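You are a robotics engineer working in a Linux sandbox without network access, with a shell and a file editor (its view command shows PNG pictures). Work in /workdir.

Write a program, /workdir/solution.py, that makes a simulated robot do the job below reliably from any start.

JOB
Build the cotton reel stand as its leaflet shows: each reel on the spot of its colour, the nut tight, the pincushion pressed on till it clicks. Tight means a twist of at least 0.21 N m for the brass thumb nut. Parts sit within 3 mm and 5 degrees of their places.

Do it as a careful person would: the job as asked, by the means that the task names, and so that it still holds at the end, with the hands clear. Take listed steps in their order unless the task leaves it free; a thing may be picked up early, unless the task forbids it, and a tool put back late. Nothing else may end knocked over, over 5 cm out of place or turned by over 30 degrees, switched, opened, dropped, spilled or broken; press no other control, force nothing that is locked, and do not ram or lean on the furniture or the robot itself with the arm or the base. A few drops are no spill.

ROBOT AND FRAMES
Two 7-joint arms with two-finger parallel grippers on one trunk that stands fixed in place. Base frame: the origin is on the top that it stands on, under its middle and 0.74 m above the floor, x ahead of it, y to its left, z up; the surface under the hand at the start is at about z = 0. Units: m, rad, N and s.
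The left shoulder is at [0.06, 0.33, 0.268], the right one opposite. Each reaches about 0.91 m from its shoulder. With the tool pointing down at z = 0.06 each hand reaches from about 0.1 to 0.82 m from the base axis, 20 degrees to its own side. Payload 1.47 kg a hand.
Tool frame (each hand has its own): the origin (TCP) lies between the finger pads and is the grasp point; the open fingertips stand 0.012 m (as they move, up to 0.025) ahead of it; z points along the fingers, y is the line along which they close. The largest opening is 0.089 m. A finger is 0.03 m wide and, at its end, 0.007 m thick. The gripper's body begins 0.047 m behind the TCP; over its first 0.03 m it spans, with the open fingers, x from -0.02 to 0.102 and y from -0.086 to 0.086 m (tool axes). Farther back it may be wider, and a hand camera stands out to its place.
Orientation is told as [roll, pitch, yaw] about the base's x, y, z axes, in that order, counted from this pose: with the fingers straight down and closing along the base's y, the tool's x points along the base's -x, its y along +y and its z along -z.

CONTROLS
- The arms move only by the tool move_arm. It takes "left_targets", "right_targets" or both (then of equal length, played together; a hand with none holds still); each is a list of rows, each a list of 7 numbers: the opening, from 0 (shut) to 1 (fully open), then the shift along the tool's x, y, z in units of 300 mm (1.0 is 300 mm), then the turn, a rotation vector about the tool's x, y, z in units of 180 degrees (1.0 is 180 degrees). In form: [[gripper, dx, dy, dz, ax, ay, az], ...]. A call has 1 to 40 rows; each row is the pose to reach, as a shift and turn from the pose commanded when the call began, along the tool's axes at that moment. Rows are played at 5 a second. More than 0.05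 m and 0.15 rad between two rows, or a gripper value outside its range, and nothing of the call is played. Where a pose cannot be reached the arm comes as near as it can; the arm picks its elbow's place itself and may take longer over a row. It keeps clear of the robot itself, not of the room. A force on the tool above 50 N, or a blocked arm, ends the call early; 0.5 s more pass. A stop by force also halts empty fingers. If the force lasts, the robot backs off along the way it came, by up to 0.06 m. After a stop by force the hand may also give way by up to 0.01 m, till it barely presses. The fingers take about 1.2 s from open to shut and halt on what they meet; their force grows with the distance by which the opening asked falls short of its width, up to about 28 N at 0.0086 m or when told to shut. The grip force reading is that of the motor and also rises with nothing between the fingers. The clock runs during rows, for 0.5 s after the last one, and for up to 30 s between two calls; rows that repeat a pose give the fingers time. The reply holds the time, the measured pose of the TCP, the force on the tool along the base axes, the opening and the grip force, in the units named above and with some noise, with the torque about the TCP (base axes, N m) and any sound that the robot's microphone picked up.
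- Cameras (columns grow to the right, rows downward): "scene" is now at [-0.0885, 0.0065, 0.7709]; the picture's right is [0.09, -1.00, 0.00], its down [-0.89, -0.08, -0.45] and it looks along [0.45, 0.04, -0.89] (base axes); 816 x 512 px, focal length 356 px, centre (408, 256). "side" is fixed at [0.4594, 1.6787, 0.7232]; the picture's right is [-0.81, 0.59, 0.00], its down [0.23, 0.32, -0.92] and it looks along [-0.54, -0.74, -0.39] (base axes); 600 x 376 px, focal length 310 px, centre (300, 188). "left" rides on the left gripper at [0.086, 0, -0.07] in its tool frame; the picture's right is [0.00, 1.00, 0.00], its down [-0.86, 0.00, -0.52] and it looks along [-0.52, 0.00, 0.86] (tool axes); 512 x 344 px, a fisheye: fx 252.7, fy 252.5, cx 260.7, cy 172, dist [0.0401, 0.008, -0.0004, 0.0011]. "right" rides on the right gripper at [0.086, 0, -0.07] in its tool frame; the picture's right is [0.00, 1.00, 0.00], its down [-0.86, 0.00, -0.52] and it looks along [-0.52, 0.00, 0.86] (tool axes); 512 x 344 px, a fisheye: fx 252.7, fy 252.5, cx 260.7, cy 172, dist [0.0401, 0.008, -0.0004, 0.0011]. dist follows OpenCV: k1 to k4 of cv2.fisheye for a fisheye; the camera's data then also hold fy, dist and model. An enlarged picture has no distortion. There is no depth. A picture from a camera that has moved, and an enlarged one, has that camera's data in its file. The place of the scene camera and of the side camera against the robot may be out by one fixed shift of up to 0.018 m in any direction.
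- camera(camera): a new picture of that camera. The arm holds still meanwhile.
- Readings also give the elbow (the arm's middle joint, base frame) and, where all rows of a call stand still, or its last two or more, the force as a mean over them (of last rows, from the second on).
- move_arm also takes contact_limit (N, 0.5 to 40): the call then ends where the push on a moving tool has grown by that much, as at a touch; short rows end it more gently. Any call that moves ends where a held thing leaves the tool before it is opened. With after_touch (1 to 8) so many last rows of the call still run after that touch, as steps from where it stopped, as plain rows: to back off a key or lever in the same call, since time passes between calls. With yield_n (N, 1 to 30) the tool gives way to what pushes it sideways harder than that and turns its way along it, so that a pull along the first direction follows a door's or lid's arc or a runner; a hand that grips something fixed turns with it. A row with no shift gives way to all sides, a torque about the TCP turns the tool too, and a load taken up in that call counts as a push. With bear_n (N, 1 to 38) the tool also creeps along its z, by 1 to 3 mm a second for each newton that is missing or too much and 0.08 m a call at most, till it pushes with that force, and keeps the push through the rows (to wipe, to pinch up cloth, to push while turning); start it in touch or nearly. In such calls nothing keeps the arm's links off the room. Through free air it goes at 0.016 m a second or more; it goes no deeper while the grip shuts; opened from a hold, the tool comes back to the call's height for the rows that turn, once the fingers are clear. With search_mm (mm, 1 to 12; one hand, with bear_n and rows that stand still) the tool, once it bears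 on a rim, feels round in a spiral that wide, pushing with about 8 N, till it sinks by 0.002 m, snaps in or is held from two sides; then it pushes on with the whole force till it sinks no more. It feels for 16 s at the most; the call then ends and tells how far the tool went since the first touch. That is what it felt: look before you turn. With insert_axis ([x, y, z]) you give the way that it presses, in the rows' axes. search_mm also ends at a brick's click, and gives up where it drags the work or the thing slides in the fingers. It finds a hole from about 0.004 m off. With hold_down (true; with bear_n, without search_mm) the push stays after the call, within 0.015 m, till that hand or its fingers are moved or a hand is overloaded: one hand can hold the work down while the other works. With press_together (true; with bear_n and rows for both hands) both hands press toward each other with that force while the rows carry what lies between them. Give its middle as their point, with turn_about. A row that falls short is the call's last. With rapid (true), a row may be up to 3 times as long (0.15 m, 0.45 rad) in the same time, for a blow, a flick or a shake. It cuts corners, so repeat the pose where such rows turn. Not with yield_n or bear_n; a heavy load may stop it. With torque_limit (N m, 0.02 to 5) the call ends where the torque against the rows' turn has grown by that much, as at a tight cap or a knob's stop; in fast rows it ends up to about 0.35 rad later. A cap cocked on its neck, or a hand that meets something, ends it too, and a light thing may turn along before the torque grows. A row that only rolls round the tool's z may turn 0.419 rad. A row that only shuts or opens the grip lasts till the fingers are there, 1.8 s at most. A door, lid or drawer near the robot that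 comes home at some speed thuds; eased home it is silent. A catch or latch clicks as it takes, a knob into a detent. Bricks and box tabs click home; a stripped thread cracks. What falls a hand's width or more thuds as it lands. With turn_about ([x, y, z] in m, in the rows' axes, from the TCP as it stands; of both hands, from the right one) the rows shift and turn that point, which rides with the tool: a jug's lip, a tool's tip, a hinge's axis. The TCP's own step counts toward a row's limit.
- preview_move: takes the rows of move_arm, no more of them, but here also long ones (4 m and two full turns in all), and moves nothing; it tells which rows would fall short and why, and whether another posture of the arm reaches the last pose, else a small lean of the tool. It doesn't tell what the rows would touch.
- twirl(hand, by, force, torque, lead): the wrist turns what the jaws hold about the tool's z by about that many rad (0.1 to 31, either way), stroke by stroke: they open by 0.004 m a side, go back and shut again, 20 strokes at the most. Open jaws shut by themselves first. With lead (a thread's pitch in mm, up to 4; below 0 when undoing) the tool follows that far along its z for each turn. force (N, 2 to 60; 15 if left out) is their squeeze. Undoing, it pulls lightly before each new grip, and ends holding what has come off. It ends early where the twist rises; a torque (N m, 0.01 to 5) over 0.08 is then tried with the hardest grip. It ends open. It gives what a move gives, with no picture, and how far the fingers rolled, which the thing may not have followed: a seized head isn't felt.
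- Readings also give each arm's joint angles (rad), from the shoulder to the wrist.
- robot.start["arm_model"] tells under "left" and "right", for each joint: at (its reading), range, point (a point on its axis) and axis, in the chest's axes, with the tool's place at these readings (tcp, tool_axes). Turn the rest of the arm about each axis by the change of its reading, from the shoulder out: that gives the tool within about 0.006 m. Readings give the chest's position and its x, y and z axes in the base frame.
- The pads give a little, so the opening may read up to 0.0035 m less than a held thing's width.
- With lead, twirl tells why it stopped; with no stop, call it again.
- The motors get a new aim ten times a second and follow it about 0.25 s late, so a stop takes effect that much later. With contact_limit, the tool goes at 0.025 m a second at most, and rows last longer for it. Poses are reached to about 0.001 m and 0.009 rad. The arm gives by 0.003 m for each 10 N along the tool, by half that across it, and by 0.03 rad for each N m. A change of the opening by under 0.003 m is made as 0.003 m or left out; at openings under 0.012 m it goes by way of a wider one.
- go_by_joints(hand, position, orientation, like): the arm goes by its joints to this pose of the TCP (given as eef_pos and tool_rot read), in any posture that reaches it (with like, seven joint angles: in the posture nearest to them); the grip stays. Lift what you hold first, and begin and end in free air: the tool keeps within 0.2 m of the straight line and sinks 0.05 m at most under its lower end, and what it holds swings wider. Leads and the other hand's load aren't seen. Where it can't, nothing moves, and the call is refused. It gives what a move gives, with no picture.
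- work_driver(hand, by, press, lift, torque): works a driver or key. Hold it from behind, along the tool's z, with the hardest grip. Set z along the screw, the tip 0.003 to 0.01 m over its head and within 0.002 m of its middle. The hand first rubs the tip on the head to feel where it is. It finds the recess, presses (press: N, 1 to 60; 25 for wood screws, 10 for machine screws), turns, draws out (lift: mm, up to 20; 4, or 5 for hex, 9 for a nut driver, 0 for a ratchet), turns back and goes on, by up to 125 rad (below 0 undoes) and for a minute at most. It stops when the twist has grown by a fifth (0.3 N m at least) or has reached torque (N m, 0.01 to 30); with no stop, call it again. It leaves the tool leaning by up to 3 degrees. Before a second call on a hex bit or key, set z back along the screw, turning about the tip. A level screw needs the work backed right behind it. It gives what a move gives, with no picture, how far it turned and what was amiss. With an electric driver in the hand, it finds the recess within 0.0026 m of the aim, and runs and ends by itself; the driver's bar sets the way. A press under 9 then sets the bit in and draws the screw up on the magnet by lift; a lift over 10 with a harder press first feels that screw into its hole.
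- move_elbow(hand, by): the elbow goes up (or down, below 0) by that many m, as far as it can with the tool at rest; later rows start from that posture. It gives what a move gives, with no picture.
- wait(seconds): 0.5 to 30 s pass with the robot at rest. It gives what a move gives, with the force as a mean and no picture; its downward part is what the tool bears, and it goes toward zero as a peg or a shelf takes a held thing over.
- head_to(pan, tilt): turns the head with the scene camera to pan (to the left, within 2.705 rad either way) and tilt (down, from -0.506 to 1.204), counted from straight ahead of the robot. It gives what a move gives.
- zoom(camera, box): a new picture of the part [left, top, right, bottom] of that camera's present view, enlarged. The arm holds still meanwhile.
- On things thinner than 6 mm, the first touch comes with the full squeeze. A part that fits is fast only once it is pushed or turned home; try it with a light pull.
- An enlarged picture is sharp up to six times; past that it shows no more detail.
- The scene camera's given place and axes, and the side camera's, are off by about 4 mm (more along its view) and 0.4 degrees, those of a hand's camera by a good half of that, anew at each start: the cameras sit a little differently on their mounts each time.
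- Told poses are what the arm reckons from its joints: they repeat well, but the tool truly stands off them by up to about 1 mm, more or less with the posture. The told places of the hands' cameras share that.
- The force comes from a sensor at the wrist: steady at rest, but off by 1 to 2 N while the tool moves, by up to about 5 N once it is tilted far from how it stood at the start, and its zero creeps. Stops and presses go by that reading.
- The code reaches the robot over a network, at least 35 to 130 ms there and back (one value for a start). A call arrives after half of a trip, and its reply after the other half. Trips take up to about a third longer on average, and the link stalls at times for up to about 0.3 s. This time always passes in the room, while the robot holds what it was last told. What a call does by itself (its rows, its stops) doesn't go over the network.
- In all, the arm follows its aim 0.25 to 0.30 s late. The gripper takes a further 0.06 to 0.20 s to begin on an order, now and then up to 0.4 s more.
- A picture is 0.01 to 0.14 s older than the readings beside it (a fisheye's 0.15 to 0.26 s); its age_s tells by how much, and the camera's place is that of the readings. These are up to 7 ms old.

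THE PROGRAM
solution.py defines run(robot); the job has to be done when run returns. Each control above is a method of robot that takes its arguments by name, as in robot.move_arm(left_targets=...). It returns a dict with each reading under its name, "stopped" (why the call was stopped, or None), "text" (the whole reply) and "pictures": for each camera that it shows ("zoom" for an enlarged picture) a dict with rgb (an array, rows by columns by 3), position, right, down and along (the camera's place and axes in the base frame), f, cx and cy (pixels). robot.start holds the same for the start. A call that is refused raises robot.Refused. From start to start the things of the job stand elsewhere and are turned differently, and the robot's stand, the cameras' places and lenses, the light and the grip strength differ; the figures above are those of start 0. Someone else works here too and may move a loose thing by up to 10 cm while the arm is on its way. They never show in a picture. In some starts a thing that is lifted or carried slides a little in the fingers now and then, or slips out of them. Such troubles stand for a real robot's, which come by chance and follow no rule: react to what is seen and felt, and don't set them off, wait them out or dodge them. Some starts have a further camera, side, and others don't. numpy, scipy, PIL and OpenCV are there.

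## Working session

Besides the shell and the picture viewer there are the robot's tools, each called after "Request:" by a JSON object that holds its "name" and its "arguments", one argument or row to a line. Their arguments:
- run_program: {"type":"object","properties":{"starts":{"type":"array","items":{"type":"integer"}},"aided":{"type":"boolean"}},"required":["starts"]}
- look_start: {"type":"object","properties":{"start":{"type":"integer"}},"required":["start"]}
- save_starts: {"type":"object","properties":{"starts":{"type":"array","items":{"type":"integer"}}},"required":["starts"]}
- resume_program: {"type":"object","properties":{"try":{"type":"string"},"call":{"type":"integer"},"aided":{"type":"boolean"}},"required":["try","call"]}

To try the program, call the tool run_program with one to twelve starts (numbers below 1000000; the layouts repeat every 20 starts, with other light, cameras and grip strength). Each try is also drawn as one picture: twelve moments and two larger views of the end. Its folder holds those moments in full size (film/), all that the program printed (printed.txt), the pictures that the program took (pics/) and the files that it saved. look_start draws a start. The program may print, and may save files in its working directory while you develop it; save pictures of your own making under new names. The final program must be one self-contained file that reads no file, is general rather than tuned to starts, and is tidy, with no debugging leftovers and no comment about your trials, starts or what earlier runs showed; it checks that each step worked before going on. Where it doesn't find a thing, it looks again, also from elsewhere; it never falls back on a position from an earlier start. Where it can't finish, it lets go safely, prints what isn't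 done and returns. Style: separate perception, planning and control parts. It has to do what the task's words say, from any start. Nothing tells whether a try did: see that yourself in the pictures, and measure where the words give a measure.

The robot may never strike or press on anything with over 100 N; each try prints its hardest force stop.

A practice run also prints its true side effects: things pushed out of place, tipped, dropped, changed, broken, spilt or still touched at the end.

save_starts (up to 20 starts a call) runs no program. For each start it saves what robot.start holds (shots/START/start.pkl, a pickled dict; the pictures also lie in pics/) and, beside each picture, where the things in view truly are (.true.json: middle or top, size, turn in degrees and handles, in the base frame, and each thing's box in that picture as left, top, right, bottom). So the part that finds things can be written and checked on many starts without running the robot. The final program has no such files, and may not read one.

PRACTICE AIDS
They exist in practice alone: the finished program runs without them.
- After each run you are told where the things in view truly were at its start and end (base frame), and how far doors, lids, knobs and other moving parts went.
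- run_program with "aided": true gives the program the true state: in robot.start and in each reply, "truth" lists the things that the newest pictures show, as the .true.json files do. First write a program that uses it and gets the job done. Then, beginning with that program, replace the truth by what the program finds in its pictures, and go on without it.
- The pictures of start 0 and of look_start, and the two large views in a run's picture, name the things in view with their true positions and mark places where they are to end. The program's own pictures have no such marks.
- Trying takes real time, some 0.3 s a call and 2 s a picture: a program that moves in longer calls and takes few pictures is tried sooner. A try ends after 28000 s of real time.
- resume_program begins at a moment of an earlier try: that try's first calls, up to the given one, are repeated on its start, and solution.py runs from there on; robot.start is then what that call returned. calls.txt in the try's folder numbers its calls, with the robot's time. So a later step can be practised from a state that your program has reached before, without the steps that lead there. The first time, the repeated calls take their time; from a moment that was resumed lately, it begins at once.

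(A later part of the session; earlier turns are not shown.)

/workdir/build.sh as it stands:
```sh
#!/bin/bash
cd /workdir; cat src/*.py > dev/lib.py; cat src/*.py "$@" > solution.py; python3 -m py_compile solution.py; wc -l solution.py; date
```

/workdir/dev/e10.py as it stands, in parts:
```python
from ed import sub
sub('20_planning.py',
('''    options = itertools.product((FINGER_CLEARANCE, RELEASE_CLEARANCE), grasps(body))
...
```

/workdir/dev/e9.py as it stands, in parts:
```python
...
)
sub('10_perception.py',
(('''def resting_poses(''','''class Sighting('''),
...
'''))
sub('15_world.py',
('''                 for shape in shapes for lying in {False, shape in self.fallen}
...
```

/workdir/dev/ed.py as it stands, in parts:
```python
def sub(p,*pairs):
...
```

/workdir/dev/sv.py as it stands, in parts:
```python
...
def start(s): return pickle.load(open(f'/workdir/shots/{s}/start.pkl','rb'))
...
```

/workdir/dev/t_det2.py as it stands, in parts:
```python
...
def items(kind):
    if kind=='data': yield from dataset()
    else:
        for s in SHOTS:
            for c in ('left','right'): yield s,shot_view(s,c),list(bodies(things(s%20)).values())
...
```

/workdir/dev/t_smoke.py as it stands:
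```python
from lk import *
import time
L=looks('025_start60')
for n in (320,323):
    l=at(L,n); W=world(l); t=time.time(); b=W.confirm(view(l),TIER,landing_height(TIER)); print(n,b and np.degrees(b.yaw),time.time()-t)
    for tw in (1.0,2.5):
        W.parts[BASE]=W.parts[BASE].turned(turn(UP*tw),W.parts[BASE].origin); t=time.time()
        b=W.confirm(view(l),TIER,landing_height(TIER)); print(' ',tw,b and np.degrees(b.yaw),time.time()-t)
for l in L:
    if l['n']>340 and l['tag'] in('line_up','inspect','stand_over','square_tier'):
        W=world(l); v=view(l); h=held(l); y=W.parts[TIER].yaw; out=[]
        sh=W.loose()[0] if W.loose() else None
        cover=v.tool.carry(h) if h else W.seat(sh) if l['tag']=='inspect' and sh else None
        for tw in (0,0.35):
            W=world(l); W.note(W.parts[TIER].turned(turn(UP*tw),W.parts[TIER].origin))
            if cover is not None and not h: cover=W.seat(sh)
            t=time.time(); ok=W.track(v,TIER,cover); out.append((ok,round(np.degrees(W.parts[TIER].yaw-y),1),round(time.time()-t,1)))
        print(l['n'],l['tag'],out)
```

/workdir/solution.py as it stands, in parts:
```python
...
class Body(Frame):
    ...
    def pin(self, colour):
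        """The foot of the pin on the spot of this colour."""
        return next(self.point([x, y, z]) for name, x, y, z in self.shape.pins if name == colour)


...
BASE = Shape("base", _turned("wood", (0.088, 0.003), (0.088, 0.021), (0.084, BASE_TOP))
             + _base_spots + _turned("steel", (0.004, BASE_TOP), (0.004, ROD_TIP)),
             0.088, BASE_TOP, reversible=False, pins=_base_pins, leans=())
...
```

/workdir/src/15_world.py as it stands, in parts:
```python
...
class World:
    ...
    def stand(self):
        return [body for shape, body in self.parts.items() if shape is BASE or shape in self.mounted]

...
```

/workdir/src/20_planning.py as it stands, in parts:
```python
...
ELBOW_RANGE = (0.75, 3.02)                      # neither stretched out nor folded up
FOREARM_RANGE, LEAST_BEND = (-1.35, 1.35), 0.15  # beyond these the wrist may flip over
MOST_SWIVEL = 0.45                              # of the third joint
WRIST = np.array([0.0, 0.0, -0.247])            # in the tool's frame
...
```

```bash
cd /workdir && cp -r src /tmp/src_027 && ./build.sh && cat > dev/lint.py <<'EOF'
import ast, re, sys, collections
src = open('/workdir/solution.py').read()
lines = src.split('\n')
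for i, l in enumerate(lines, 1):
    if len(l) > 100: print('long', i, len(l), l)
    if l != l.rstrip(): print('trailing', i)
for m in re.finditer(r'\n{4,}', src): print('blank lines at', src[:m.start()].count('\n') + 1)
tree = ast.parse(src)
uses = collections.Counter()
for n in ast.walk(tree):
    if isinstance(n, ast.Name) and isinstance(n.ctx, ast.Load): uses[n.id] += 1
    if isinstance(n, ast.Attribute) and isinstance(n.ctx, ast.Load): uses[n.attr] += 1
    if isinstance(n, ast.keyword) and n.arg: uses['kw:' + n.arg] += 1
for n in ast.walk(tree):
    if isinstance(n, (ast.FunctionDef, ast.ClassDef)) and not uses[n.name] and not n.name.startswith('__'):
        print('unused def', n.name, n.lineno)
    if isinstance(n, (ast.Import, ast.ImportFrom)):
        for a in n.names:
            if not uses[(a.asname or a.name)]: print('unused import', a.name)
    if isinstance(n, ast.Attribute) and isinstance(n.ctx, ast.Store) and not uses[n.attr]:
        print('unused attr', n.attr, n.lineno)
    if isinstance(n, ast.ClassDef):
        for b in n.body:
            if isinstance(b, ast.AnnAssign) and not uses[b.target.id]: print('unused field', n.name, b.target.id)
for n in tree.body:
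    if isinstance(n, ast.Assign):
        for t in ast.walk(n):
            if isinstance(t, ast.Name) and isinstance(t.ctx, ast.Store) and not uses[t.id]: print('unused const', t.id)
for f in ast.walk(tree):
    if isinstance(f, ast.FunctionDef):
        loads = {n.id for n in ast.walk(f) if isinstance(n, ast.Name) and isinstance(n.ctx, ast.Load)}
        stores = {n.id for n in ast.walk(f) if isinstance(n, ast.Name) and isinstance(n.ctx, ast.Store)}
        args = {a.arg for a in f.args.args}
        for s in (stores | args) - loads - {'_', 'self', 'cls'}: print('unused local', f.name, s)
        if f.end_lineno - f.lineno > 35: print('long function', f.name, f.end_lineno - f.lineno)
# undefined names
import builtins
defined = set(dir(builtins))
for n in ast.walk(tree):
    if isinstance(n, ast.Name) and isinstance(n.ctx, ast.Store): defined.add(n.id)
    if isinstance(n, (ast.FunctionDef, ast.ClassDef)): defined.add(n.name)
    if isinstance(n, ast.arg): defined.add(n.arg)
    if isinstance(n, ast.ExceptHandler) and n.name: defined.add(n.name)
    if isinstance(n, (ast.Import, ast.ImportFrom)):
        for a in n.names: defined.add(a.asname or a.name)
for n in ast.walk(tree):
    if isinstance(n, ast.Name) and isinstance(n.ctx, ast.Load) and n.id not in defined: print('undefined', n.id, n.lineno)
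print(re.findall(r'(?im)^.*\b(start \d|trial|earlier run|debug|todo|open\(|truth)\b.*$', src))
EOF
python3 dev/lint.py; cat dev/log.py dev/drop.py dev/ed.py
```

```text
2338 solution.py
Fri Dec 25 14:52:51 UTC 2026
long 898 101         return [body for shape, body in self.parts.items() if shape is BASE or shape in self.mounted]
long 962 101         return {body.pin(body.shape.pins[0][0])[2]: body for body in self.stand() if body.shape.pins}
blank lines at 847
unused def run 2330
long function resemblance 43
[]


# ---- development logging (never part of the final file)
import pickle, time, traceback, sys
np.set_printoptions(precision=4, suppress=True, linewidth=200)
_LOG = []; _L = {}
def _note(*a):
    _L['f'].write(f"[{_L['n']:3d} {_L['link'].readings['time_s']:6.1f}] " + ' '.join(str(round(float(x), 4)) if isinstance(x, (float, np.floating)) else str(x) for x in a) + '\n'); _L['f'].flush()
def _mm(v): return np.round(np.asarray(v) * 1000, 1).tolist()
def _wrap(cls, name, after=None, before=None):
    orig = getattr(cls, name)
    def f(*a, **k):
        if before: before(*a, **k)
        r = orig(*a, **k)
        if after: after(r, *a, **k)
        return r
    setattr(cls, name, f)
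class _G:
    def __getattr__(s, k): return globals()[k]
    def __setattr__(s, k, v): globals()[k] = v
def _after_call(r, link, control, **k):
    _L['n'] += 1
    t = r if isinstance(r, str) else r['text']
    if control == 'preview_move':
        if 'every' not in t: _note('PREVIEW', t[:200])
        return
    extra = [l for l in t.split('\n') if not l.startswith(('left_', 'right_', 'time_s', 'chest', 'head ')) and l.strip()]
    if control in ('move_arm', 'twirl', 'go_by_joints') and (r['stopped'] or 'heard' in t or 'search_mm' in k or control == 'twirl'):
        side = k.get('hand') or ('left' if 'left_targets' in k else 'right')
        _note('  *', control, {a: b for a, b in k.items() if 'targets' not in a and a not in ('like', 'position', 'orientation')}, r[side + '_eef_pos'], 'F', r[side + '_force'], 'open', r[side + '_opening'], ' | '.join(extra)[:420])
    if control in ('camera', 'zoom'):
        _L['pic'] = r['pictures'][k['camera'] if control == 'camera' else 'zoom']; _L['truth'] = r.get('truth')
_wrap(Link, 'call', _after_call)
def _state(job):
    w = job.world; B = lambda b: b and (b.shape.name, b.origin, b.axes)
    return dict(parts=[B(b) for b in w.parts.values()], mounted=[s.name for s in w.mounted], held=[B(a.held) for a in job.arms], walls=w.walls, leaflets=w.leaflets, clutter=w.clutter,
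                joints=[a.posture.joints for a in job.arms])
def _after_look(v, arm, pts):
    pic = dict(_L['pic'])
    _LOG.append(dict(n=_L['n'], tag=sys._getframe(2).f_code.co_name, side=arm.side, pic=pic, gains=arm.gains, mount=arm.mount_error, opening=arm.opening, truth=_L['truth'], state=_state(_L['job'])))
_wrap(Arm, 'look', _after_look)
_wrap(Job, 'mount', before=lambda j, s: _note('== mount', s.name))
_wrap(Job, 'move_aside', before=lambda j, s: _note('== aside', s.name))
_wrap(Job, 'find_lost', before=lambda j: j.world.lost and _note('== search', [s.name for s in j.world.lost]))
_wrap(Job, 'sweep', before=lambda j, s: _note('== sweep', s.name))
_wrap(Job, 'look_round', lambda r, j: _note('shift', _mm(j.head.shift), 'walls', j.world.walls))
_wrap(_G(), 'calibrate', lambda r, v, f: _note('calib', len(v), _mm(r[0]), 'base', r[1].origin, round(np.degrees(r[1].yaw), 1), 'miss', _mm(r[2])))
_wrap(Job, 'grasp', before=lambda j, a, e, p: _note('grasp', a.side, 'tilt', round(-np.arcsin(p.axes[2, 0]), 2), 'yaw', round(np.degrees(p.yaw)), e.origin))
def _after_fit(r, view, *a, **k):
    who = sys._getframe(2).f_code.co_name
    if who == "fit_any_twist": who = sys._getframe(3).f_code.co_name
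    if who in ('measure_between_fingers', 'track', 'line_up', 'confirm'):
        b0 = view.tool.carry(a[0]) if who == 'line_up' else a[0]
        d = r.body.origin - b0.origin
        _note('   ', who[:7], r.body.shape.name[:8], 'sup', round(r.support, 2), 'n', len(r.edges.local) if r.edges else 0, 'd', _mm(d @ view.tool.axes if who[0] in 'ml' else d), 'rot', np.round(np.degrees(rotation_vector(r.body.axes @ b0.axes.T)), 1).tolist())
for _n in ('fit_resting', 'fit_held', 'fit_on_pin'): _wrap(_G(), _n, _after_fit)
_wrap(_G(), 'judge', lambda r, *a, **k: _note('    judge', round(r.score, 2)) if k.get('alone') is False else None)
_mi = Mishap.__init__
def _minit(s, m): _mi(s, m); _note('!! MISHAP', m)
Mishap.__init__ = _minit
_ji = Job.__init__
def _jinit(s, robot): _ji(s, robot); _L.update(job=s, link=s.link, n=0, f=open('trace.txt', 'w'))
Job.__init__ = _jinit
_run = run
def run(robot):
    try:
        _run(robot)
    except Exception:
        _note(traceback.format_exc()); print(traceback.format_exc()[-300:])
    finally:
        _note('end cpu', round(time.process_time()))
        pickle.dump(_LOG, open('looks.pkl', 'wb'))


# ---- development only: let parts fall on purpose, to practise picking them up again
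_D = dict(done=set(), skip=set())
ATTEMPTS = 4
_follow = Arm.follow
def _follow_drop(arm, way):
    rng = _D.setdefault('rng', np.random.default_rng(int(abs(arm.link.robot.start['left_eef_pos'][0] * 1e4)) + 1))
    sh = arm.held and arm.held.shape
    if sh and sh not in _D['done'] and sys._getframe(2).f_code.co_name == 'carry':
        _D['done'].add(sh)
        leg = list(itertools.takewhile(lambda s: type(s) is not Posture, way.steps))[:36]
        if len(leg) > 2 and rng.uniform() < {TIER: 0.4, COLUMN: 0.6}.get(sh, 1.0) and arm.can_follow(leg):
            k = int(rng.integers(1, len(leg)))
            poses = (leg + leg[-1:] * 4)[:k + 4]
            rows = arm._rows(poses)
            for r in list(rows.values())[0][max(k - 2, 0):]: r[0] = min(1.0, (arm.opening + 0.008) / FULL_OPENING)
            arm.link.call('move_arm', **rows); arm.pose = poses[-1]
            _note('== DROP', sh.name, 'at', leg[k].carry(arm.held).origin, 'dbase', np.linalg.norm((leg[k].origin - _L['job'].world.parts[BASE].origin)[:2]))
            arm.set_width(0.0)
            raise Mishap('dropped on purpose')
    return _follow(arm, way)
Arm.follow = _follow_drop
World.loose = lambda w: [s for s in LOOSE_PARTS if s not in w.mounted and s not in _D['skip']]
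_persist = Job.persist
def _persist_skip(job, step, *a):
    try:
        return _persist(job, step, *a)
    except Unfinished as e:
        if not (a and a[0] in SPOT_COLOUR): raise
        _note('== SKIP', a[0].name, e); _D['skip'].add(a[0]); job.world.lost.clear(); job.let_go_safely(); _persist(job, job.rest_both)
Job.persist = _persist_skip
_sp = search_points
def search_points(w, near): return _sp(w, near)[:4]
def _after_survey(pic, job):
    if job.world.lost:
        tr = {NAMES_(t['name']): t for t in _L['truth'] or []}
        _LOG.append(dict(n=_L['n'], tag='survey', side='scene', pic=dict(pic, position=np.add(pic['position'], job.head.shift)), gains=job.head.gains, mount=np.zeros(6), opening=None, truth=_L['truth'], state=_state(job), lost=[s.name for s in job.world.lost]))
NAMES_ = lambda n: n
_wrap(Job, 'survey', _after_survey)
def _after_spot(r, w, view, shapes):
    for s in w.fallen & r - w.mounted:
        b = w.parts[s]; key = s.name.replace(' reel', '').split()[-1]
        t = next((t for t in _L['truth'] or [] if key in t['name'] and 'peg' not in t['name']), None)
        _note('    seen', s.name, _mm(b.middle), 'lean', round(np.degrees(np.arccos(b.axes[2, 2]))), 'true', t and (_mm(t['centre']), t['tilt']))
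_wrap(World, 'spot', _after_spot)
_tt = World.tier_twist
World.tier_twist = lambda w: _tt(w) + _D.get('twist', 0.0)
def _twist_first(job, shape):
    if shape is NUT and 'tw' not in _D:
        _D['tw'] = 1; _D['twist'] = 0.15; _note('== TWIST', _tt(job.world))
        try: job.persist(job.square_tier)
        except Unfinished: pass
        _D['twist'] = 0.0; _note('== TWISTED', _tt(job.world))
_wrap(Job, 'mount', before=_twist_first)
_wrap(Job, 'square_tier', lambda r, j: _note('== squared', _tt(j.world)))
def sub(p,*pairs):
    p='/workdir/src/'+p
    s=open(p).read()
    for a,b in pairs:
        if isinstance(a,tuple):
            assert s.count(a[0])==1,(p,a,s.count(a[0]))
            i=s.index(a[0]); j=s.index(a[1],i) if a[1] else len(s); s=s[:i]+b+s[j:]
        else:
            assert s.count(a)==1,(p,a,s.count(a))
            s=s.replace(a,b)
    open(p,'w').write(s)
```

```bash
cd /workdir/dev && python3 - <<'EOF'
from ed import sub
sub('15_world.py',
('''        return [body for shape, body in self.parts.items() if shape is BASE or shape in self.mounted]
''','''        return [body for shape, body in self.parts.items() if shape in {BASE, *self.mounted}]
'''),
('''        return {body.pin(body.shape.pins[0][0])[2]: body for body in self.stand() if body.shape.pins}
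''','''        return {body.origin[2] + z: body for body in self.stand() for *_, z in body.shape.pins}
'''))
sub('20_planning.py',
('''FOREARM_RANGE, LEAST_BEND = (-1.35, 1.35), 0.15  # beyond these the wrist may flip over
''','''FOREARM_RANGE = (-1.35, 1.35)                   # beyond it, the wrist may flip over
LEAST_BEND = 0.15                               # of the wrist, for the same reason
'''))
import re
for f,g in (('10_perception.py','15_world.py'),):
    s=open('/workdir/src/'+f).read().rstrip('\n')+'\n'; open('/workdir/src/'+f,'w').write(s)
EOF
cd /workdir && ./build.sh && python3 dev/lint.py && grep -n -B4 -A1 "^# =====" solution.py | grep -v "^--" | head -70; cd dev && timeout 500 python3 t_smoke.py 2>&1 | tail -5
```

```text
2337 solution.py
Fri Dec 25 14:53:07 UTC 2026
unused def run 2329
long function resemblance 43
[]
16-from scipy.optimize import least_squares
17-from scipy.spatial.distance import cdist
18-from scipy.spatial.transform import Rotation
19-
20:# ======================================================================================
21-# The kit and the hand
22:# ======================================================================================
23-
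286-              ((0.035, -0.006, -0.130), (0.080, 0.006, -0.090)),        # camera stalk
287-              ((0.074, -0.018, -0.102), (0.110, 0.018, -0.064)))        # camera
288-
289-
290:# ======================================================================================
291-# Perception
292:# ======================================================================================
293-
1022-        in_front = order[[body.shape for body in order].index(shape) + 1:]
1023-        fit = fit_any_twist(partial(fit_on_pin, view, in_front=in_front), seat)
1024-        return fit.body if judge(view, fit, in_front, alone=False).score > SEEN else None
1025-
1026:# ======================================================================================
1027-# Planning
1028:# ======================================================================================
1029-
1548-                             + UP * height, yaw), less)
1549-            for less in (0.0, 0.2, 0.4, 0.6) for yaw in YAWS[::2]]
1550-
1551-
1552:# ======================================================================================
1553-# Control
1554:# ======================================================================================
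1555-
1782-        picture = self.link.picture(self.side, [*corner, *(corner + side)])
1783-        return View(picture, self.gains, self.mount_error, self.opening)
1784-
1785-
1786:# ======================================================================================
1787-# The job
1788:# ======================================================================================
1789-
481 stand_over [(True, np.float64(0.0), 0.1), (True, np.float64(0.0), 0.3)]
490 inspect [(True, np.float64(0.2), 0.1), (True, np.float64(0.2), 0.3)]
512 line_up [(True, np.float64(-0.0), 0.1), (True, np.float64(-0.0), 0.3)]
517 inspect [(True, np.float64(-0.0), 0.1), (True, np.float64(-0.0), 0.3)]
530 stand_over [(True, np.float64(0.2), 0.1), (True, np.float64(0.2), 0.3)]
```

```bash
cd /workdir && printf '\n' >> src/15_world.py && ./build.sh dev/log.py dev/drop.py && sed -n 1020,1030p solution.py
```

```text
2466 solution.py
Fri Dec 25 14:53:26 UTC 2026
        seat = self.seat(shape).at_height(height)
        order = nearest_last(view, [seat] + [b for b in self.stand() if b.shape is not shape])
        in_front = order[[body.shape for body in order].index(shape) + 1:]
        fit = fit_any_twist(partial(fit_on_pin, view, in_front=in_front), seat)
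        return fit.body if judge(view, fit, in_front, alone=False).score > SEEN else None


# ======================================================================================
# Planning
# ======================================================================================
```

Request:
{"name": "run_program", "arguments": {
  "starts": [4,11,17],
  "aided": true
}}

```text
start 4: the program ran to its end; ended at 1958 s after 1029 calls; force stops 0; side effects: none; picture: runs/028_start4/film.png
truly, at the start (base frame, m): reel stand base middle [0.418, -0.125, 0.09], turned 1.0 degrees; red cotton reel middle [0.389, 0.181, 0.023], turned -31.0 degrees; orange cotton reel middle [0.186, 0.035, 0.023], turned 110.0 degrees; yellow cotton reel middle [0.479, 0.04, 0.023], turned 45.0 degrees; green cotton reel middle [0.131, 0.197, 0.023], turned -54.0 degrees; blue cotton reel middle [0.328, 0.015, 0.023], turned -23.0 degrees; purple cotton reel middle [0.262, -0.084, 0.023], turned 34.0 degrees; small white cotton reel middle [0.203, -0.451, 0.016], turned -127.0 degrees; small black cotton reel middle [0.291, -0.301, 0.016], turned -56.0 degrees; small pink cotton reel middle [0.356, -0.308, 0.016], turned -124.0 degrees; turned column middle [0.212, 0.168, 0.04], turned -25.0 degrees; upper tier middle [0.145, -0.087, 0.022], turned -124.0 degrees; brass thumb nut middle [0.228, -0.541, 0.007], turned 167.0 degrees; pincushion middle [0.466, -0.285, 0.019], turned 17.0 degrees; reel stand leaflet middle [0.633, -0.038, 0.133], turned -89.0 degrees; red peg middle [0.458, 0.38, 0.065], turned 90.0 degrees
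truly, at the end (base frame, m): reel stand base middle [0.418, -0.125, 0.09], turned 1.0 degrees; red cotton reel middle [0.482, -0.123, 0.049], turned 22.0 degrees; orange cotton reel middle [0.449, -0.068, 0.049], turned 68.0 degrees; yellow cotton reel middle [0.385, -0.069, 0.049], turned -28.0 degrees; green cotton reel middle [0.353, -0.126, 0.049], turned -97.0 degrees; blue cotton reel middle [0.386, -0.181, 0.049], turned -1.0 degrees; purple cotton reel middle [0.451, -0.179, 0.049], turned 82.0 degrees; small white cotton reel middle [0.452, -0.111, 0.13], turned 175.0 degrees; small black cotton reel middle [0.387, -0.103, 0.13], turned 164.0 degrees; small pink cotton reel middle [0.414, -0.196, 0.042], turned -37.0 degrees; turned column middle [0.418, -0.125, 0.066], turned -28.0 degrees; upper tier middle [0.418, -0.125, 0.128], turned -7.0 degrees; brass thumb nut middle [0.326, -0.473, 0.007], turned -104.0 degrees; pincushion middle [0.182, -0.099, 0.019], turned 62.0 degrees; red peg middle [0.401, 0.44, 0.065], turned 90.0 degrees
Trying again: dropped on purpose.
Trying again: dropped on purpose.
Trying again: dropped on purpose.
Trying again: dropped on purpose.
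Trying again: dropped on purpose.
Trying again: dropped on purpose.
Trying again: dropped on purpose.
Trying again: dropped on purpose.
Trying again: the right arm was stopped: stopped in row 5 (right hand): the held thing left the tool; the commanded pose is now the measured one.
Trying again: dropped on purpose.
Trying again: dropped on purpose.
Trying again: dropped on purpose.
Trying again: dropped on purpose.
Trying again: the small pink reel can't be moved.
Trying again: the small pink reel rests another way up than it seemed.
Trying again: dropped on purpose.
Trying again: the thumb nut rests another way up than it seemed.
Trying again: the thumb nut rests another way up than it seemed.
Trying again: the thumb nut rests another way up than it seemed.
Stopped because 4 attempts at one step failed. Not done: the thumb nut is not in its place; the pincushion is not in its place; the nut is not tight; the pincushion is not pressed on.

start 11: the program ran to its end; ended at 1414 s after 718 calls; force stops 0; side effects: none; picture: runs/028_start11/film.png
truly, at the start (base frame, m): reel stand base middle [0.378, -0.107, 0.09], turned 179.0 degrees; red cotton reel middle [0.389, 0.248, 0.023], turned 83.0 degrees; orange cotton reel middle [0.184, 0.093, 0.023], turned -168.0 degrees; yellow cotton reel middle [0.233, -0.016, 0.023], turned -142.0 degrees; green cotton reel middle [0.107, 0.065, 0.023], turned 148.0 degrees; blue cotton reel middle [0.457, 0.15, 0.023], turned -15.0 degrees; purple cotton reel middle [0.348, 0.125, 0.023], turned 50.0 degrees; small white cotton reel middle [0.213, -0.16, 0.016], turned -60.0 degrees; small black cotton reel middle [0.275, -0.231, 0.016], turned -15.0 degrees; small pink cotton reel middle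 [0.12, -0.219, 0.016], turned -175.0 degrees; turned column middle [0.48, 0.229, 0.04], turned 166.0 degrees; upper tier middle [0.399, -0.334, 0.022], turned -108.0 degrees; brass thumb nut middle [0.148, -0.473, 0.007], turned -65.0 degrees; pincushion middle [0.25, -0.441, 0.019], turned -68.0 degrees; reel stand leaflet middle [0.613, -0.163, 0.133], turned -92.0 degrees; red peg middle [0.458, 0.38, 0.065], turned 90.0 degrees
truly, at the end (base frame, m): reel stand base middle [0.378, -0.106, 0.09], turned 179.0 degrees; red cotton reel middle [0.313, -0.105, 0.049], turned 38.0 degrees; orange cotton reel middle [0.345, -0.16, 0.049], turned -152.0 degrees; yellow cotton reel middle [0.41, -0.162, 0.049], turned -66.0 degrees; green cotton reel middle [0.025, 0.24, 0.015], turned 176.0 degrees; blue cotton reel middle [0.411, -0.051, 0.049], turned -90.0 degrees; purple cotton reel middle [0.347, -0.051, 0.049], turned 62.0 degrees; small white cotton reel middle [0.213, -0.16, 0.016], turned -60.0 degrees; small black cotton reel middle [0.275, -0.231, 0.016], turned -15.0 degrees; small pink cotton reel middle [0.12, -0.219, 0.016], turned -175.0 degrees; turned column middle [0.378, -0.106, 0.066], turned 157.0 degrees; upper tier middle [0.407, -0.237, 0.036], turned -146.0 degrees; brass thumb nut middle [0.148, -0.473, 0.007], turned -65.0 degrees; pincushion middle [0.25, -0.441, 0.019], turned -68.0 degrees; red peg middle [0.401, 0.44, 0.065], turned 90.0 degrees
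Trying again: dropped on purpose.
Trying again: the column is not where it was.
Trying again: the column is not where it was.
Trying again: dropped on purpose.
Trying again: dropped on purpose.
Trying again: dropped on purpose.
Trying again: dropped on purpose.
Trying again: the green reel can't be moved.
Trying again: the green reel can't be moved.
Trying again: the green reel can't be moved.
Trying again: dropped on purpose.
Trying again: dropped on purpose.
Trying again: dropped on purpose.
Trying again: the upper tier can't be moved.
Stopped because the upper tier can't be found. Not done: the upper tier is not in its place; the small white reel is not in its place; the small black reel is not in its place; the small pink reel is not in its place; the thumb nut is not in its place; the pincushion is not in its place; the nut is not tight; the pincushion is not pressed on.

start 17: the program ran to its end; ended at 1815 s after 947 calls; force stops 0; side effects: reel tier was dropped, not set down; reel nut was dropped, not set down; picture: runs/028_start17/film.png
truly, at the start (base frame, m): reel stand base middle [0.409, 0.051, 0.09], turned 94.0 degrees; red cotton reel middle [0.337, 0.214, 0.023], turned 128.0 degrees; orange cotton reel middle [0.597, 0.39, 0.023], turned -119.0 degrees; yellow cotton reel middle [0.325, 0.458, 0.023], turned -92.0 degrees; green cotton reel middle [0.417, 0.198, 0.023], turned 34.0 degrees; blue cotton reel middle [0.24, 0.159, 0.023], turned -6.0 degrees; purple cotton reel middle [0.46, 0.381, 0.023], turned -135.0 degrees; small white cotton reel middle [0.142, 0.072, 0.016], turned -17.0 degrees; small black cotton reel middle [0.241, -0.075, 0.016], turned 71.0 degrees; small pink cotton reel middle [0.256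, 0.076, 0.016], turned 16.0 degrees; turned column middle [0.173, 0.133, 0.04], turned -162.0 degrees; upper tier middle [0.129, -0.155, 0.022], turned -126.0 degrees; brass thumb nut middle [0.372, -0.288, 0.007], turned -162.0 degrees; pincushion middle [0.339, -0.111, 0.019], turned -103.0 degrees; reel stand leaflet middle [0.627, 0.06, 0.133], turned -90.0 degrees; red peg middle [0.401, 0.58, 0.065], turned 90.0 degrees
truly, at the end (base frame, m): reel stand base middle [0.409, 0.051, 0.09], turned 94.0 degrees; red cotton reel middle [0.403, 0.116, 0.049], turned -123.0 degrees; orange cotton reel middle [0.351, 0.079, 0.049], turned -84.0 degrees; yellow cotton reel middle [0.356, 0.015, 0.049], turned -26.0 degrees; green cotton reel middle [0.386, 0.071, 0.049], turned 19.0 degrees; blue cotton reel middle [0.466, 0.024, 0.049], turned 127.0 degrees; purple cotton reel middle [0.462, 0.088, 0.049], turned 48.0 degrees; small white cotton reel middle [0.39, 0.084, 0.13], turned -20.0 degrees; small black cotton reel middle [0.393, 0.02, 0.13], turned -143.0 degrees; small pink cotton reel middle [0.447, 0.053, 0.13], turned -68.0 degrees; turned column middle [0.409, 0.052, 0.066], turned -174.0 degrees; upper tier middle [0.409, 0.052, 0.128], turned 92.0 degrees; brass thumb nut middle [0.174, 0.122, 0.007], turned 47.0 degrees; pincushion middle [0.339, -0.111, 0.019], turned -103.0 degrees; red peg middle [0.401, 0.58, 0.065], turned 90.0 degrees
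Trying again: dropped on purpose.
Trying again: dropped on purpose.
Trying again: dropped on purpose.
Trying again: the green reel is not between the fingers.
Trying again: things round the green reel have moved.
Trying again: dropped on purpose.
Trying again: the green reel can't be moved.
Trying again: dropped on purpose.
Trying again: dropped on purpose.
Trying again: dropped on purpose.
Trying again: dropped on purpose.
Trying again: dropped on purpose.
Trying again: dropped on purpose.
Trying again: neither arm can stand over the small white reel.
Trying again: neither arm can stand over the small white reel.
Trying again: neither arm can stand over the small white reel.
Trying again: neither arm can stand over the small white reel.
Trying again: dropped on purpose.
Trying again: the thumb nut is not between the fingers.
Trying again: the thumb nut is not between the fingers.
Trying again: the left arm was stopped: stopped in row 6 (left hand): the held thing left the tool; the commanded pose is now the measured one.
Stopped because 4 attempts at one step failed. Not done: the thumb nut is not in its place; the pincushion is not in its place; the nut is not tight; the pincushion is not pressed on.
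```

```bash
cd /workdir && awk '/mount small pink/{f=1} f' runs/028_start4/trace.txt | cut -c1-260
```

```text
[810 1467.2] == mount small pink reel
[816 1474.3] grasp right tilt -0.0 yaw 150 [ 0.3568 -0.3075  0.    ]
[820 1478.8]     measure small pi sup 0.89 n 244 d [-0.4, -0.3, -0.0] rot [0.0, 0.0, 0.0]
[822 1480.3]     measure small pi sup 0.75 n 223 d [-0.5, -0.8, -0.0] rot [0.0, 0.0, 0.0]
[825 1487.0]   * move_arm {} [0.4202, -0.1602, 0.2194] F [0.5, 0.8, 0.2] open 0.0339 right joints allow a turn about the tool's z of: [4.363, -1.92] | heard: thud
[825 1487.0] == DROP small pink reel at [ 0.4155 -0.1828  0.19  ] dbase 0.0588
[826 1488.4] !! MISHAP dropped on purpose
[831 1496.8] == mount small pink reel
[835 1501.8]     confirm small pi sup 0.29 n 97 d [-0.0, -0.7, 1.2] rot [0.0, 0.0, 0.0]
[835 1501.8]     judge 0.49
[835 1501.8]     track upper ti sup 0.92 n 218 d [0.3, -1.9, 0.0] rot [0.0, 0.0, -1.1]
[835 1501.8]     confirm small pi sup 0.28 n 100 d [-0.0, 1.1, 1.5] rot [0.0, 0.0, 0.0]
[835 1501.8]     judge 0.49
[838 1507.8]     confirm small pi sup 0.08 n 131 d [-0.0, 0.1, -7.2] rot [0.0, 0.0, 0.0]
[838 1507.8]     judge 0.36
[838 1507.8]     track upper ti sup 0.8 n 236 d [0.8, 0.7, 0.0] rot [0.0, 0.0, 0.9]
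[838 1507.8]     confirm small pi sup 0.09 n 130 d [-0.0, 0.7, -5.6] rot [0.0, 0.0, 0.0]
[838 1507.8]     judge 0.37
[841 1510.1]     confirm small pi sup 0.09 n 119 d [-0.6, 0.0, -6.7] rot [0.0, 0.0, 0.0]
[841 1510.1]     judge 0.35
[841 1510.1]     track upper ti sup 0.86 n 329 d [-0.1, 0.1, 0.0] rot [0.0, 0.0, -0.0]
[841 1510.1]     confirm small pi sup 0.08 n 119 d [-0.1, 0.1, -6.4] rot [0.0, 0.0, 0.0]
[841 1510.1]     judge 0.33
[841 1510.1] == search ['small pink reel']
[852 1518.4]     seen small pink reel [430.1, -198.8, 38.0] lean 90 true ([414.0, -196.0, 42.0], 0)
[858 1558.0] == aside small pink reel
[858 1558.0] == aside pincushion
[864 1569.7] grasp right tilt -0.0 yaw -105 [ 0.4673 -0.2846  0.    ]
[865 1569.7]     seen small pink reel [414.4, -195.7, 42.0] lean 0 true ([414.0, -196.0, 42.0], 0)
[868 1579.3]     measure pincushi sup 0.84 n 83 d [0.3, -0.3, 0.0] rot [0.0, 0.0, 0.0]
[870 1581.5]     measure pincushi sup 0.79 n 64 d [-0.5, -0.1, 0.0] rot [0.0, 0.0, 0.0]
[873 1585.5] == DROP pincushion at [ 0.4483 -0.2511  0.1654] dbase 0.129
[874 1587.1] !! MISHAP dropped on purpose
[879 1594.9] == mount small pink reel
[879 1594.9] == search ['pincushion']
[891 1603.8]     seen small pink reel [432.3, -199.7, 38.0] lean 90 true ([414.0, -196.0, 42.0], 0)
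[891 1603.8]     seen pincushion [490.4, -291.8, 19.0] lean 0 true ([489.0, -292.0, 19.0], 0)
[897 1643.5] == aside small pink reel
[897 1643.5] == aside pincushion
[903 1655.8] grasp right tilt -0.0 yaw -105 [ 0.4904 -0.2918  0.    ]
[904 1655.8]     seen pincushion [488.8, -291.4, 19.0] lean 0 true ([489.0, -292.0, 19.0], 0)
[907 1678.7]     measure pincushi sup 0.86 n 81 d [-0.7, -0.3, -0.0] rot [0.0, 0.0, 0.0]
[909 1680.8]     measure pincushi sup 0.72 n 66 d [-1.0, -0.5, -0.0] rot [0.0, 0.0, 0.0]
[917 1693.7]   * move_arm {'contact_limit': 4.0} [0.1803, -0.0985, 0.0289] F [0.0, 1.5, 1.2] open 0.0467 right joints allow a turn about the tool's z of: [4.014, -3.316] | stopped in row 3 (right hand): the force on the tool changed by as much as was asked; th
[925 1705.0] == aside small pink reel
[925 1705.0] !! MISHAP the small pink reel can't be moved
[925 1705.0] == mount small pink reel
[925 1705.0] == search ['small pink reel']
[937 1717.9]     seen small pink reel [407.8, -161.6, 126.0] lean 90 true ([414.0, -196.0, 42.0], 0)
[937 1717.9]     seen pincushion [180.8, -98.8, 19.0] lean 0 true ([182.0, -99.0, 19.0], 0)
[952 1770.7] grasp right tilt 0.6 yaw 67 [ 0.4015 -0.1763  0.126 ]
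[953 1770.7]     seen small pink reel [413.9, -196.4, 42.0] lean 0 true ([414.0, -196.0, 42.0], 0)
[953 1770.7] !! MISHAP the small pink reel rests another way up than it seemed
[956 1805.5] == SKIP small pink reel 4 attempts at one step failed
[956 1805.5] == TWIST 0.0326
[960 1812.3]     track upper ti sup 0.82 n 499 d [0.1, -0.1, 0.0] rot [0.0, 0.0, -0.4]
[967 1821.2]     track upper ti sup 0.72 n 523 d [-0.1, -0.6, 0.0] rot [0.0, 0.0, -0.8]
[970 1827.3] == squared -0.1646
[970 1827.3] == TWISTED -0.1646
[970 1827.3] == mount thumb nut
[973 1832.2] grasp right tilt -0.0 yaw -150 [ 0.228  -0.5412  0.    ]
[977 1836.4]     measure thumb nu sup 0.9 n 104 d [-0.0, 0.8, -0.0] rot [0.0, 0.0, 0.0]
[979 1838.0]     measure thumb nu sup 0.9 n 94 d [-0.5, -0.6, 0.0] rot [0.0, 0.0, 0.0]
[982 1844.0]   * move_arm {} [0.4149, -0.3472, 0.2418] F [-0.1, 1.1, 0.2] open 0.0381 right joints allow a turn about the tool's z of: [4.712, -2.618] | heard: thud
[982 1844.0] == DROP thumb nut at [ 0.3686 -0.4362  0.2152] dbase 0.3152
[983 1846.2] !! MISHAP dropped on purpose
[986 1850.4] == mount thumb nut
[986 1850.4] == search ['thumb nut']
[998 1859.2]     seen thumb nut [326.9, -473.0, 7.0] lean 0 true ([326.0, -473.0, 7.0], 180)
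[998 1859.2]     seen pincushion [180.8, -98.9, 19.0] lean 0 true ([182.0, -99.0, 19.0], 0)
[1007 1903.8] grasp right tilt -0.0 yaw -150 [ 0.3269 -0.473   0.    ]
[1008 1903.8]     seen thumb nut [326.2, -473.2, 7.0] lean 180 true ([326.0, -473.0, 7.0], 180)
[1008 1903.8] !! MISHAP the thumb nut rests another way up than it seemed
[1011 1909.4] == mount thumb nut
[1011 1909.4] == aside thumb nut
[1017 1940.1] grasp right tilt -0.9 yaw -135 [ 0.3262 -0.4732  0.014 ]
[1018 1940.1]     seen thumb nut [325.2, -473.2, 7.0] lean 0 true ([326.0, -473.0, 7.0], 180)
[1018 1940.1] !! MISHAP the thumb nut rests another way up than it seemed
[1022 1947.9] == mount thumb nut
[1025 1952.2] grasp right tilt -0.0 yaw -150 [ 0.3252 -0.4732  0.    ]
[1026 1952.2]     seen thumb nut [326.4, -472.9, 7.0] lean 180 true ([326.0, -473.0, 7.0], 180)
[1026 1952.2] !! MISHAP the thumb nut rests another way up than it seemed
[1029 1957.8] end cpu 964
```

```bash
cd /workdir && awk '/mount green/{f=1} /mount blue/{f=0} f' runs/028_start17/trace.txt | cut -c1-260; echo ......; awk '/mount small pink/{f=1} f' runs/028_start17/trace.txt | cut -c1-260
```

```text
[336  583.8] == mount green reel
[342  592.0] grasp left tilt -0.0 yaw -120 [ 0.4164  0.1988 -0.    ]
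[346  598.0]     measure green re sup 0.01 n 222 d [8.6, 2.8, -0.0] rot [0.0, 0.0, 0.0]
[346  598.0] !! MISHAP the green reel is not between the fingers
[350  605.3] == mount green reel
[356  613.5] grasp left tilt -0.0 yaw -120 [ 0.4162  0.1978 -0.    ]
[357  613.5] !! MISHAP things round the green reel have moved
[361  622.3] == mount green reel
[367  632.6] grasp right tilt -0.0 yaw -75 [ 0.3329  0.1646 -0.    ]
[371  639.0]     measure green re sup 0.89 n 257 d [-0.5, -0.1, 0.0] rot [0.0, 0.0, 0.0]
[373  640.6]     measure green re sup 0.86 n 221 d [-0.3, -0.6, 0.0] rot [0.0, 0.0, 0.0]
[376  645.8]   * move_arm {} [0.4134, -0.0118, 0.1572] F [-1.0, -0.1, -0.5] open 0.0376 right joints allow a turn about the tool's z of: [4.363, -1.745] | heard: thud
[376  645.8] == DROP green reel at [ 0.4135 -0.0123  0.203 ] dbase 0.0632
[377  647.2] !! MISHAP dropped on purpose
[382  655.8] == mount green reel
[388  664.3]     confirm green re sup 0.09 n 271 d [3.4, -0.0, -2.6] rot [0.0, 0.0, 0.0]
[388  664.3]     judge 0.33
[388  664.3]     track base sup 0.66 n 366 d [0.5, -0.1, 0.0] rot [0.0, 0.0, 0.1]
[388  664.3]     confirm green re sup 0.1 n 267 d [2.6, 0.0, -2.9] rot [0.0, 0.0, 0.0]
[388  664.3]     judge 0.35
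[391  666.6]     confirm green re sup 0.06 n 266 d [0.3, 0.0, -0.3] rot [0.0, 0.0, 0.0]
[391  666.6]     judge 0.27
[391  666.6]     track base sup 0.61 n 778 d [0.1, -0.0, 0.0] rot [0.0, 0.0, 0.0]
[391  666.6]     confirm green re sup 0.05 n 269 d [0.2, 0.0, -0.3] rot [0.0, 0.0, 0.0]
[391  666.6]     judge 0.26
[394  671.1]     confirm green re sup 0.05 n 273 d [0.1, -0.0, 0.8] rot [0.0, 0.0, 0.0]
[394  671.1]     judge 0.14
[394  671.1]     track base sup 0.83 n 739 d [-0.8, 0.2, 0.0] rot [0.0, 0.0, -0.0]
[394  671.1]     confirm green re sup 0.05 n 271 d [0.0, -0.0, 0.1] rot [0.0, 0.0, 0.0]
[394  671.1]     judge 0.14
[394  671.1] == search ['green reel']
[406  680.2] == sweep green reel
[412  707.4]     seen green reel [384.2, 71.2, 48.5] lean 0 true ([386.0, 71.0, 49.0], 0)
[415  721.9] == aside green reel
[415  721.9] !! MISHAP the green reel can't be moved
[415  721.9] == SKIP green reel 4 attempts at one step failed
......
[772 1404.8] == mount small pink reel
[778 1415.1] grasp left tilt 0.6 yaw 95 [0.2575 0.1082 0.012 ]
[779 1415.1]     seen small pink reel [256.1, 124.4, 12.0] lean 90 true ([256.0, 124.0, 12.0], 90)
[782 1426.5]     measure small pi sup 0.89 n 250 d [-0.0, -0.2, 0.0] rot [-0.0, 0.0, -0.3]
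[784 1428.5]     measure small pi sup 0.8 n 214 d [0.3, -0.1, -0.2] rot [0.0, 0.0, 0.9]
[787 1433.4]   * move_arm {} [0.2907, 0.0986, 0.3035] F [-0.5, -1.6, -0.1] open 0.0323 left joints allow a turn about the tool's z of: [2.443, -3.665] | heard: thud
[787 1433.4] == DROP small pink reel at [0.2547 0.1399 0.2616] dbase 0.1651
[788 1434.8] !! MISHAP dropped on purpose
[794 1443.7] == mount small pink reel
[794 1443.7] == search ['small pink reel']
[805 1451.7]     seen small pink reel [302.9, 129.1, 12.0] lean 90 true ([304.0, 128.0, 12.0], 90)
[813 1501.2] grasp right tilt 0.6 yaw -87 [0.3038 0.1131 0.012 ]
[814 1501.2]     seen small pink reel [302.9, 128.9, 12.0] lean 90 true ([304.0, 128.0, 12.0], 90)
[817 1521.6]     measure small pi sup 0.97 n 248 d [0.3, -0.2, -0.2] rot [0.0, 0.0, -0.0]
[819 1523.2]     measure small pi sup 0.95 n 221 d [0.3, -1.9, -0.2] rot [0.0, 0.0, 0.5]
[826 1533.3]     line_up small pi sup 0.96 n 223 d [1.4, 0.0, -0.6] rot [-1.1, -1.1, 0.0]
[826 1533.3]     track upper ti sup 0.75 n 675 d [-0.5, 0.5, 0.0] rot [0.0, 0.0, 1.5]
[831 1539.2]     confirm small pi sup 0.98 n 261 d [1.6, 0.4, -0.5] rot [0.0, 0.0, 0.0]
[831 1539.2]     judge 0.99
[833 1543.5] == TWIST 0.0149
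[835 1545.8] !! MISHAP neither arm can stand over the small white reel
[837 1547.6] !! MISHAP neither arm can stand over the small white reel
[839 1549.4] !! MISHAP neither arm can stand over the small white reel
[841 1551.2] !! MISHAP neither arm can stand over the small white reel
[841 1551.2] == TWISTED 0.0149
[841 1551.2] == mount thumb nut
[844 1557.1] grasp right tilt -0.0 yaw -90 [ 0.3738 -0.2898  0.    ]
[848 1561.4]     measure thumb nu sup 0.86 n 100 d [0.2, -0.5, 0.0] rot [0.0, 0.0, 0.0]
[850 1563.0]     measure thumb nu sup 0.91 n 82 d [0.3, -0.4, 0.0] rot [0.0, 0.0, 0.0]
[853 1567.1]   * move_arm {} [0.4006, -0.2336, 0.2419] F [-1.4, -0.2, -0.1] open 0.0359 right joints allow a turn about the tool's z of: [5.236, -1.745] | heard: thud
[853 1567.1] == DROP thumb nut at [ 0.3868 -0.2617  0.2149] dbase 0.3144
[854 1568.5] !! MISHAP dropped on purpose
[857 1572.9] == mount thumb nut
[857 1572.9] == search ['thumb nut']
[869 1581.6]     seen thumb nut [511.2, -255.2, 7.0] lean 180 true ([513.0, -255.0, 7.0], 180)
[875 1598.1] == aside thumb nut
[881 1636.1] grasp right tilt 0.58 yaw -75 [ 0.5112 -0.2552  0.014 ]
[882 1636.1]     seen thumb nut [511.9, -254.7, 7.0] lean 180 true ([513.0, -255.0, 7.0], 180)
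[885 1644.3]     measure thumb nu sup 0.31 n 124 d [6.7, -2.1, -4.4] rot [0.0, 0.0, 0.0]
[885 1644.3] !! MISHAP the thumb nut is not between the fingers
[889 1651.3] == mount thumb nut
[889 1651.3] == aside thumb nut
[895 1688.4] grasp right tilt 0.58 yaw -75 [ 0.5119 -0.2547  0.014 ]
[896 1688.4]     seen thumb nut [512.7, -254.0, 7.0] lean 180 true ([513.0, -255.0, 7.0], 180)
[899 1698.2]     measure thumb nu sup 0.32 n 123 d [6.2, 0.6, -4.1] rot [0.0, 0.0, 0.0]
[899 1698.2] !! MISHAP the thumb nut is not between the fingers
[903 1705.3] == mount thumb nut
[903 1705.3] == aside thumb nut
[909 1747.1] grasp left tilt 0.58 yaw 0 [ 0.5127 -0.254   0.014 ]
[910 1747.1]     seen thumb nut [513.0, -255.7, 7.0] lean 180 true ([513.0, -255.0, 7.0], 180)
[913 1758.0]     measure thumb nu sup 0.7 n 125 d [-1.2, 0.4, 0.8] rot [0.0, 0.0, 0.0]
[915 1759.5]     measure thumb nu sup 0.74 n 111 d [1.1, -0.2, -0.7] rot [0.0, 0.0, 0.0]
[923 1774.1]   * move_arm {'contact_limit': 4.0} [0.2213, 0.1319, 0.0277] F [0.7, -0.1, 2.1] open 0.0275 left joints allow a turn about the tool's z of: [0.175, -6.283] | stopped in row 3 (left hand): the force on the tool changed by as much as was asked; the 
[934 1793.5] grasp left tilt 0.35 yaw 30 [0.2061 0.1235 0.0136]
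[935 1793.5]     seen thumb nut [200.3, 119.4, 13.6] lean 90 true ([201.0, 120.0, 14.0], 90)
[938 1802.8]     measure thumb nu sup 0.67 n 109 d [0.4, 0.7, -0.1] rot [0.0, 0.0, 3.8]
[940 1804.4]     measure thumb nu sup 0.69 n 81 d [-0.0, -0.2, 0.0] rot [0.0, -0.0, 2.1]
[943 1808.0]   * move_arm {} [0.1868, 0.1095, 0.2339] F [-0.4, -1.3, 0.2] open 0.0 left joints allow a turn about the tool's z of: [2.967, -5.585] | heard: thud | stopped in row 6 (left hand): the held thing left the tool; the commanded pose is now the measure
[943 1808.0] !! MISHAP the left arm was stopped: stopped in row 6 (left hand): the held thing left the tool; the commanded pose is now the measured one
[947 1815.0] end cpu 754
```

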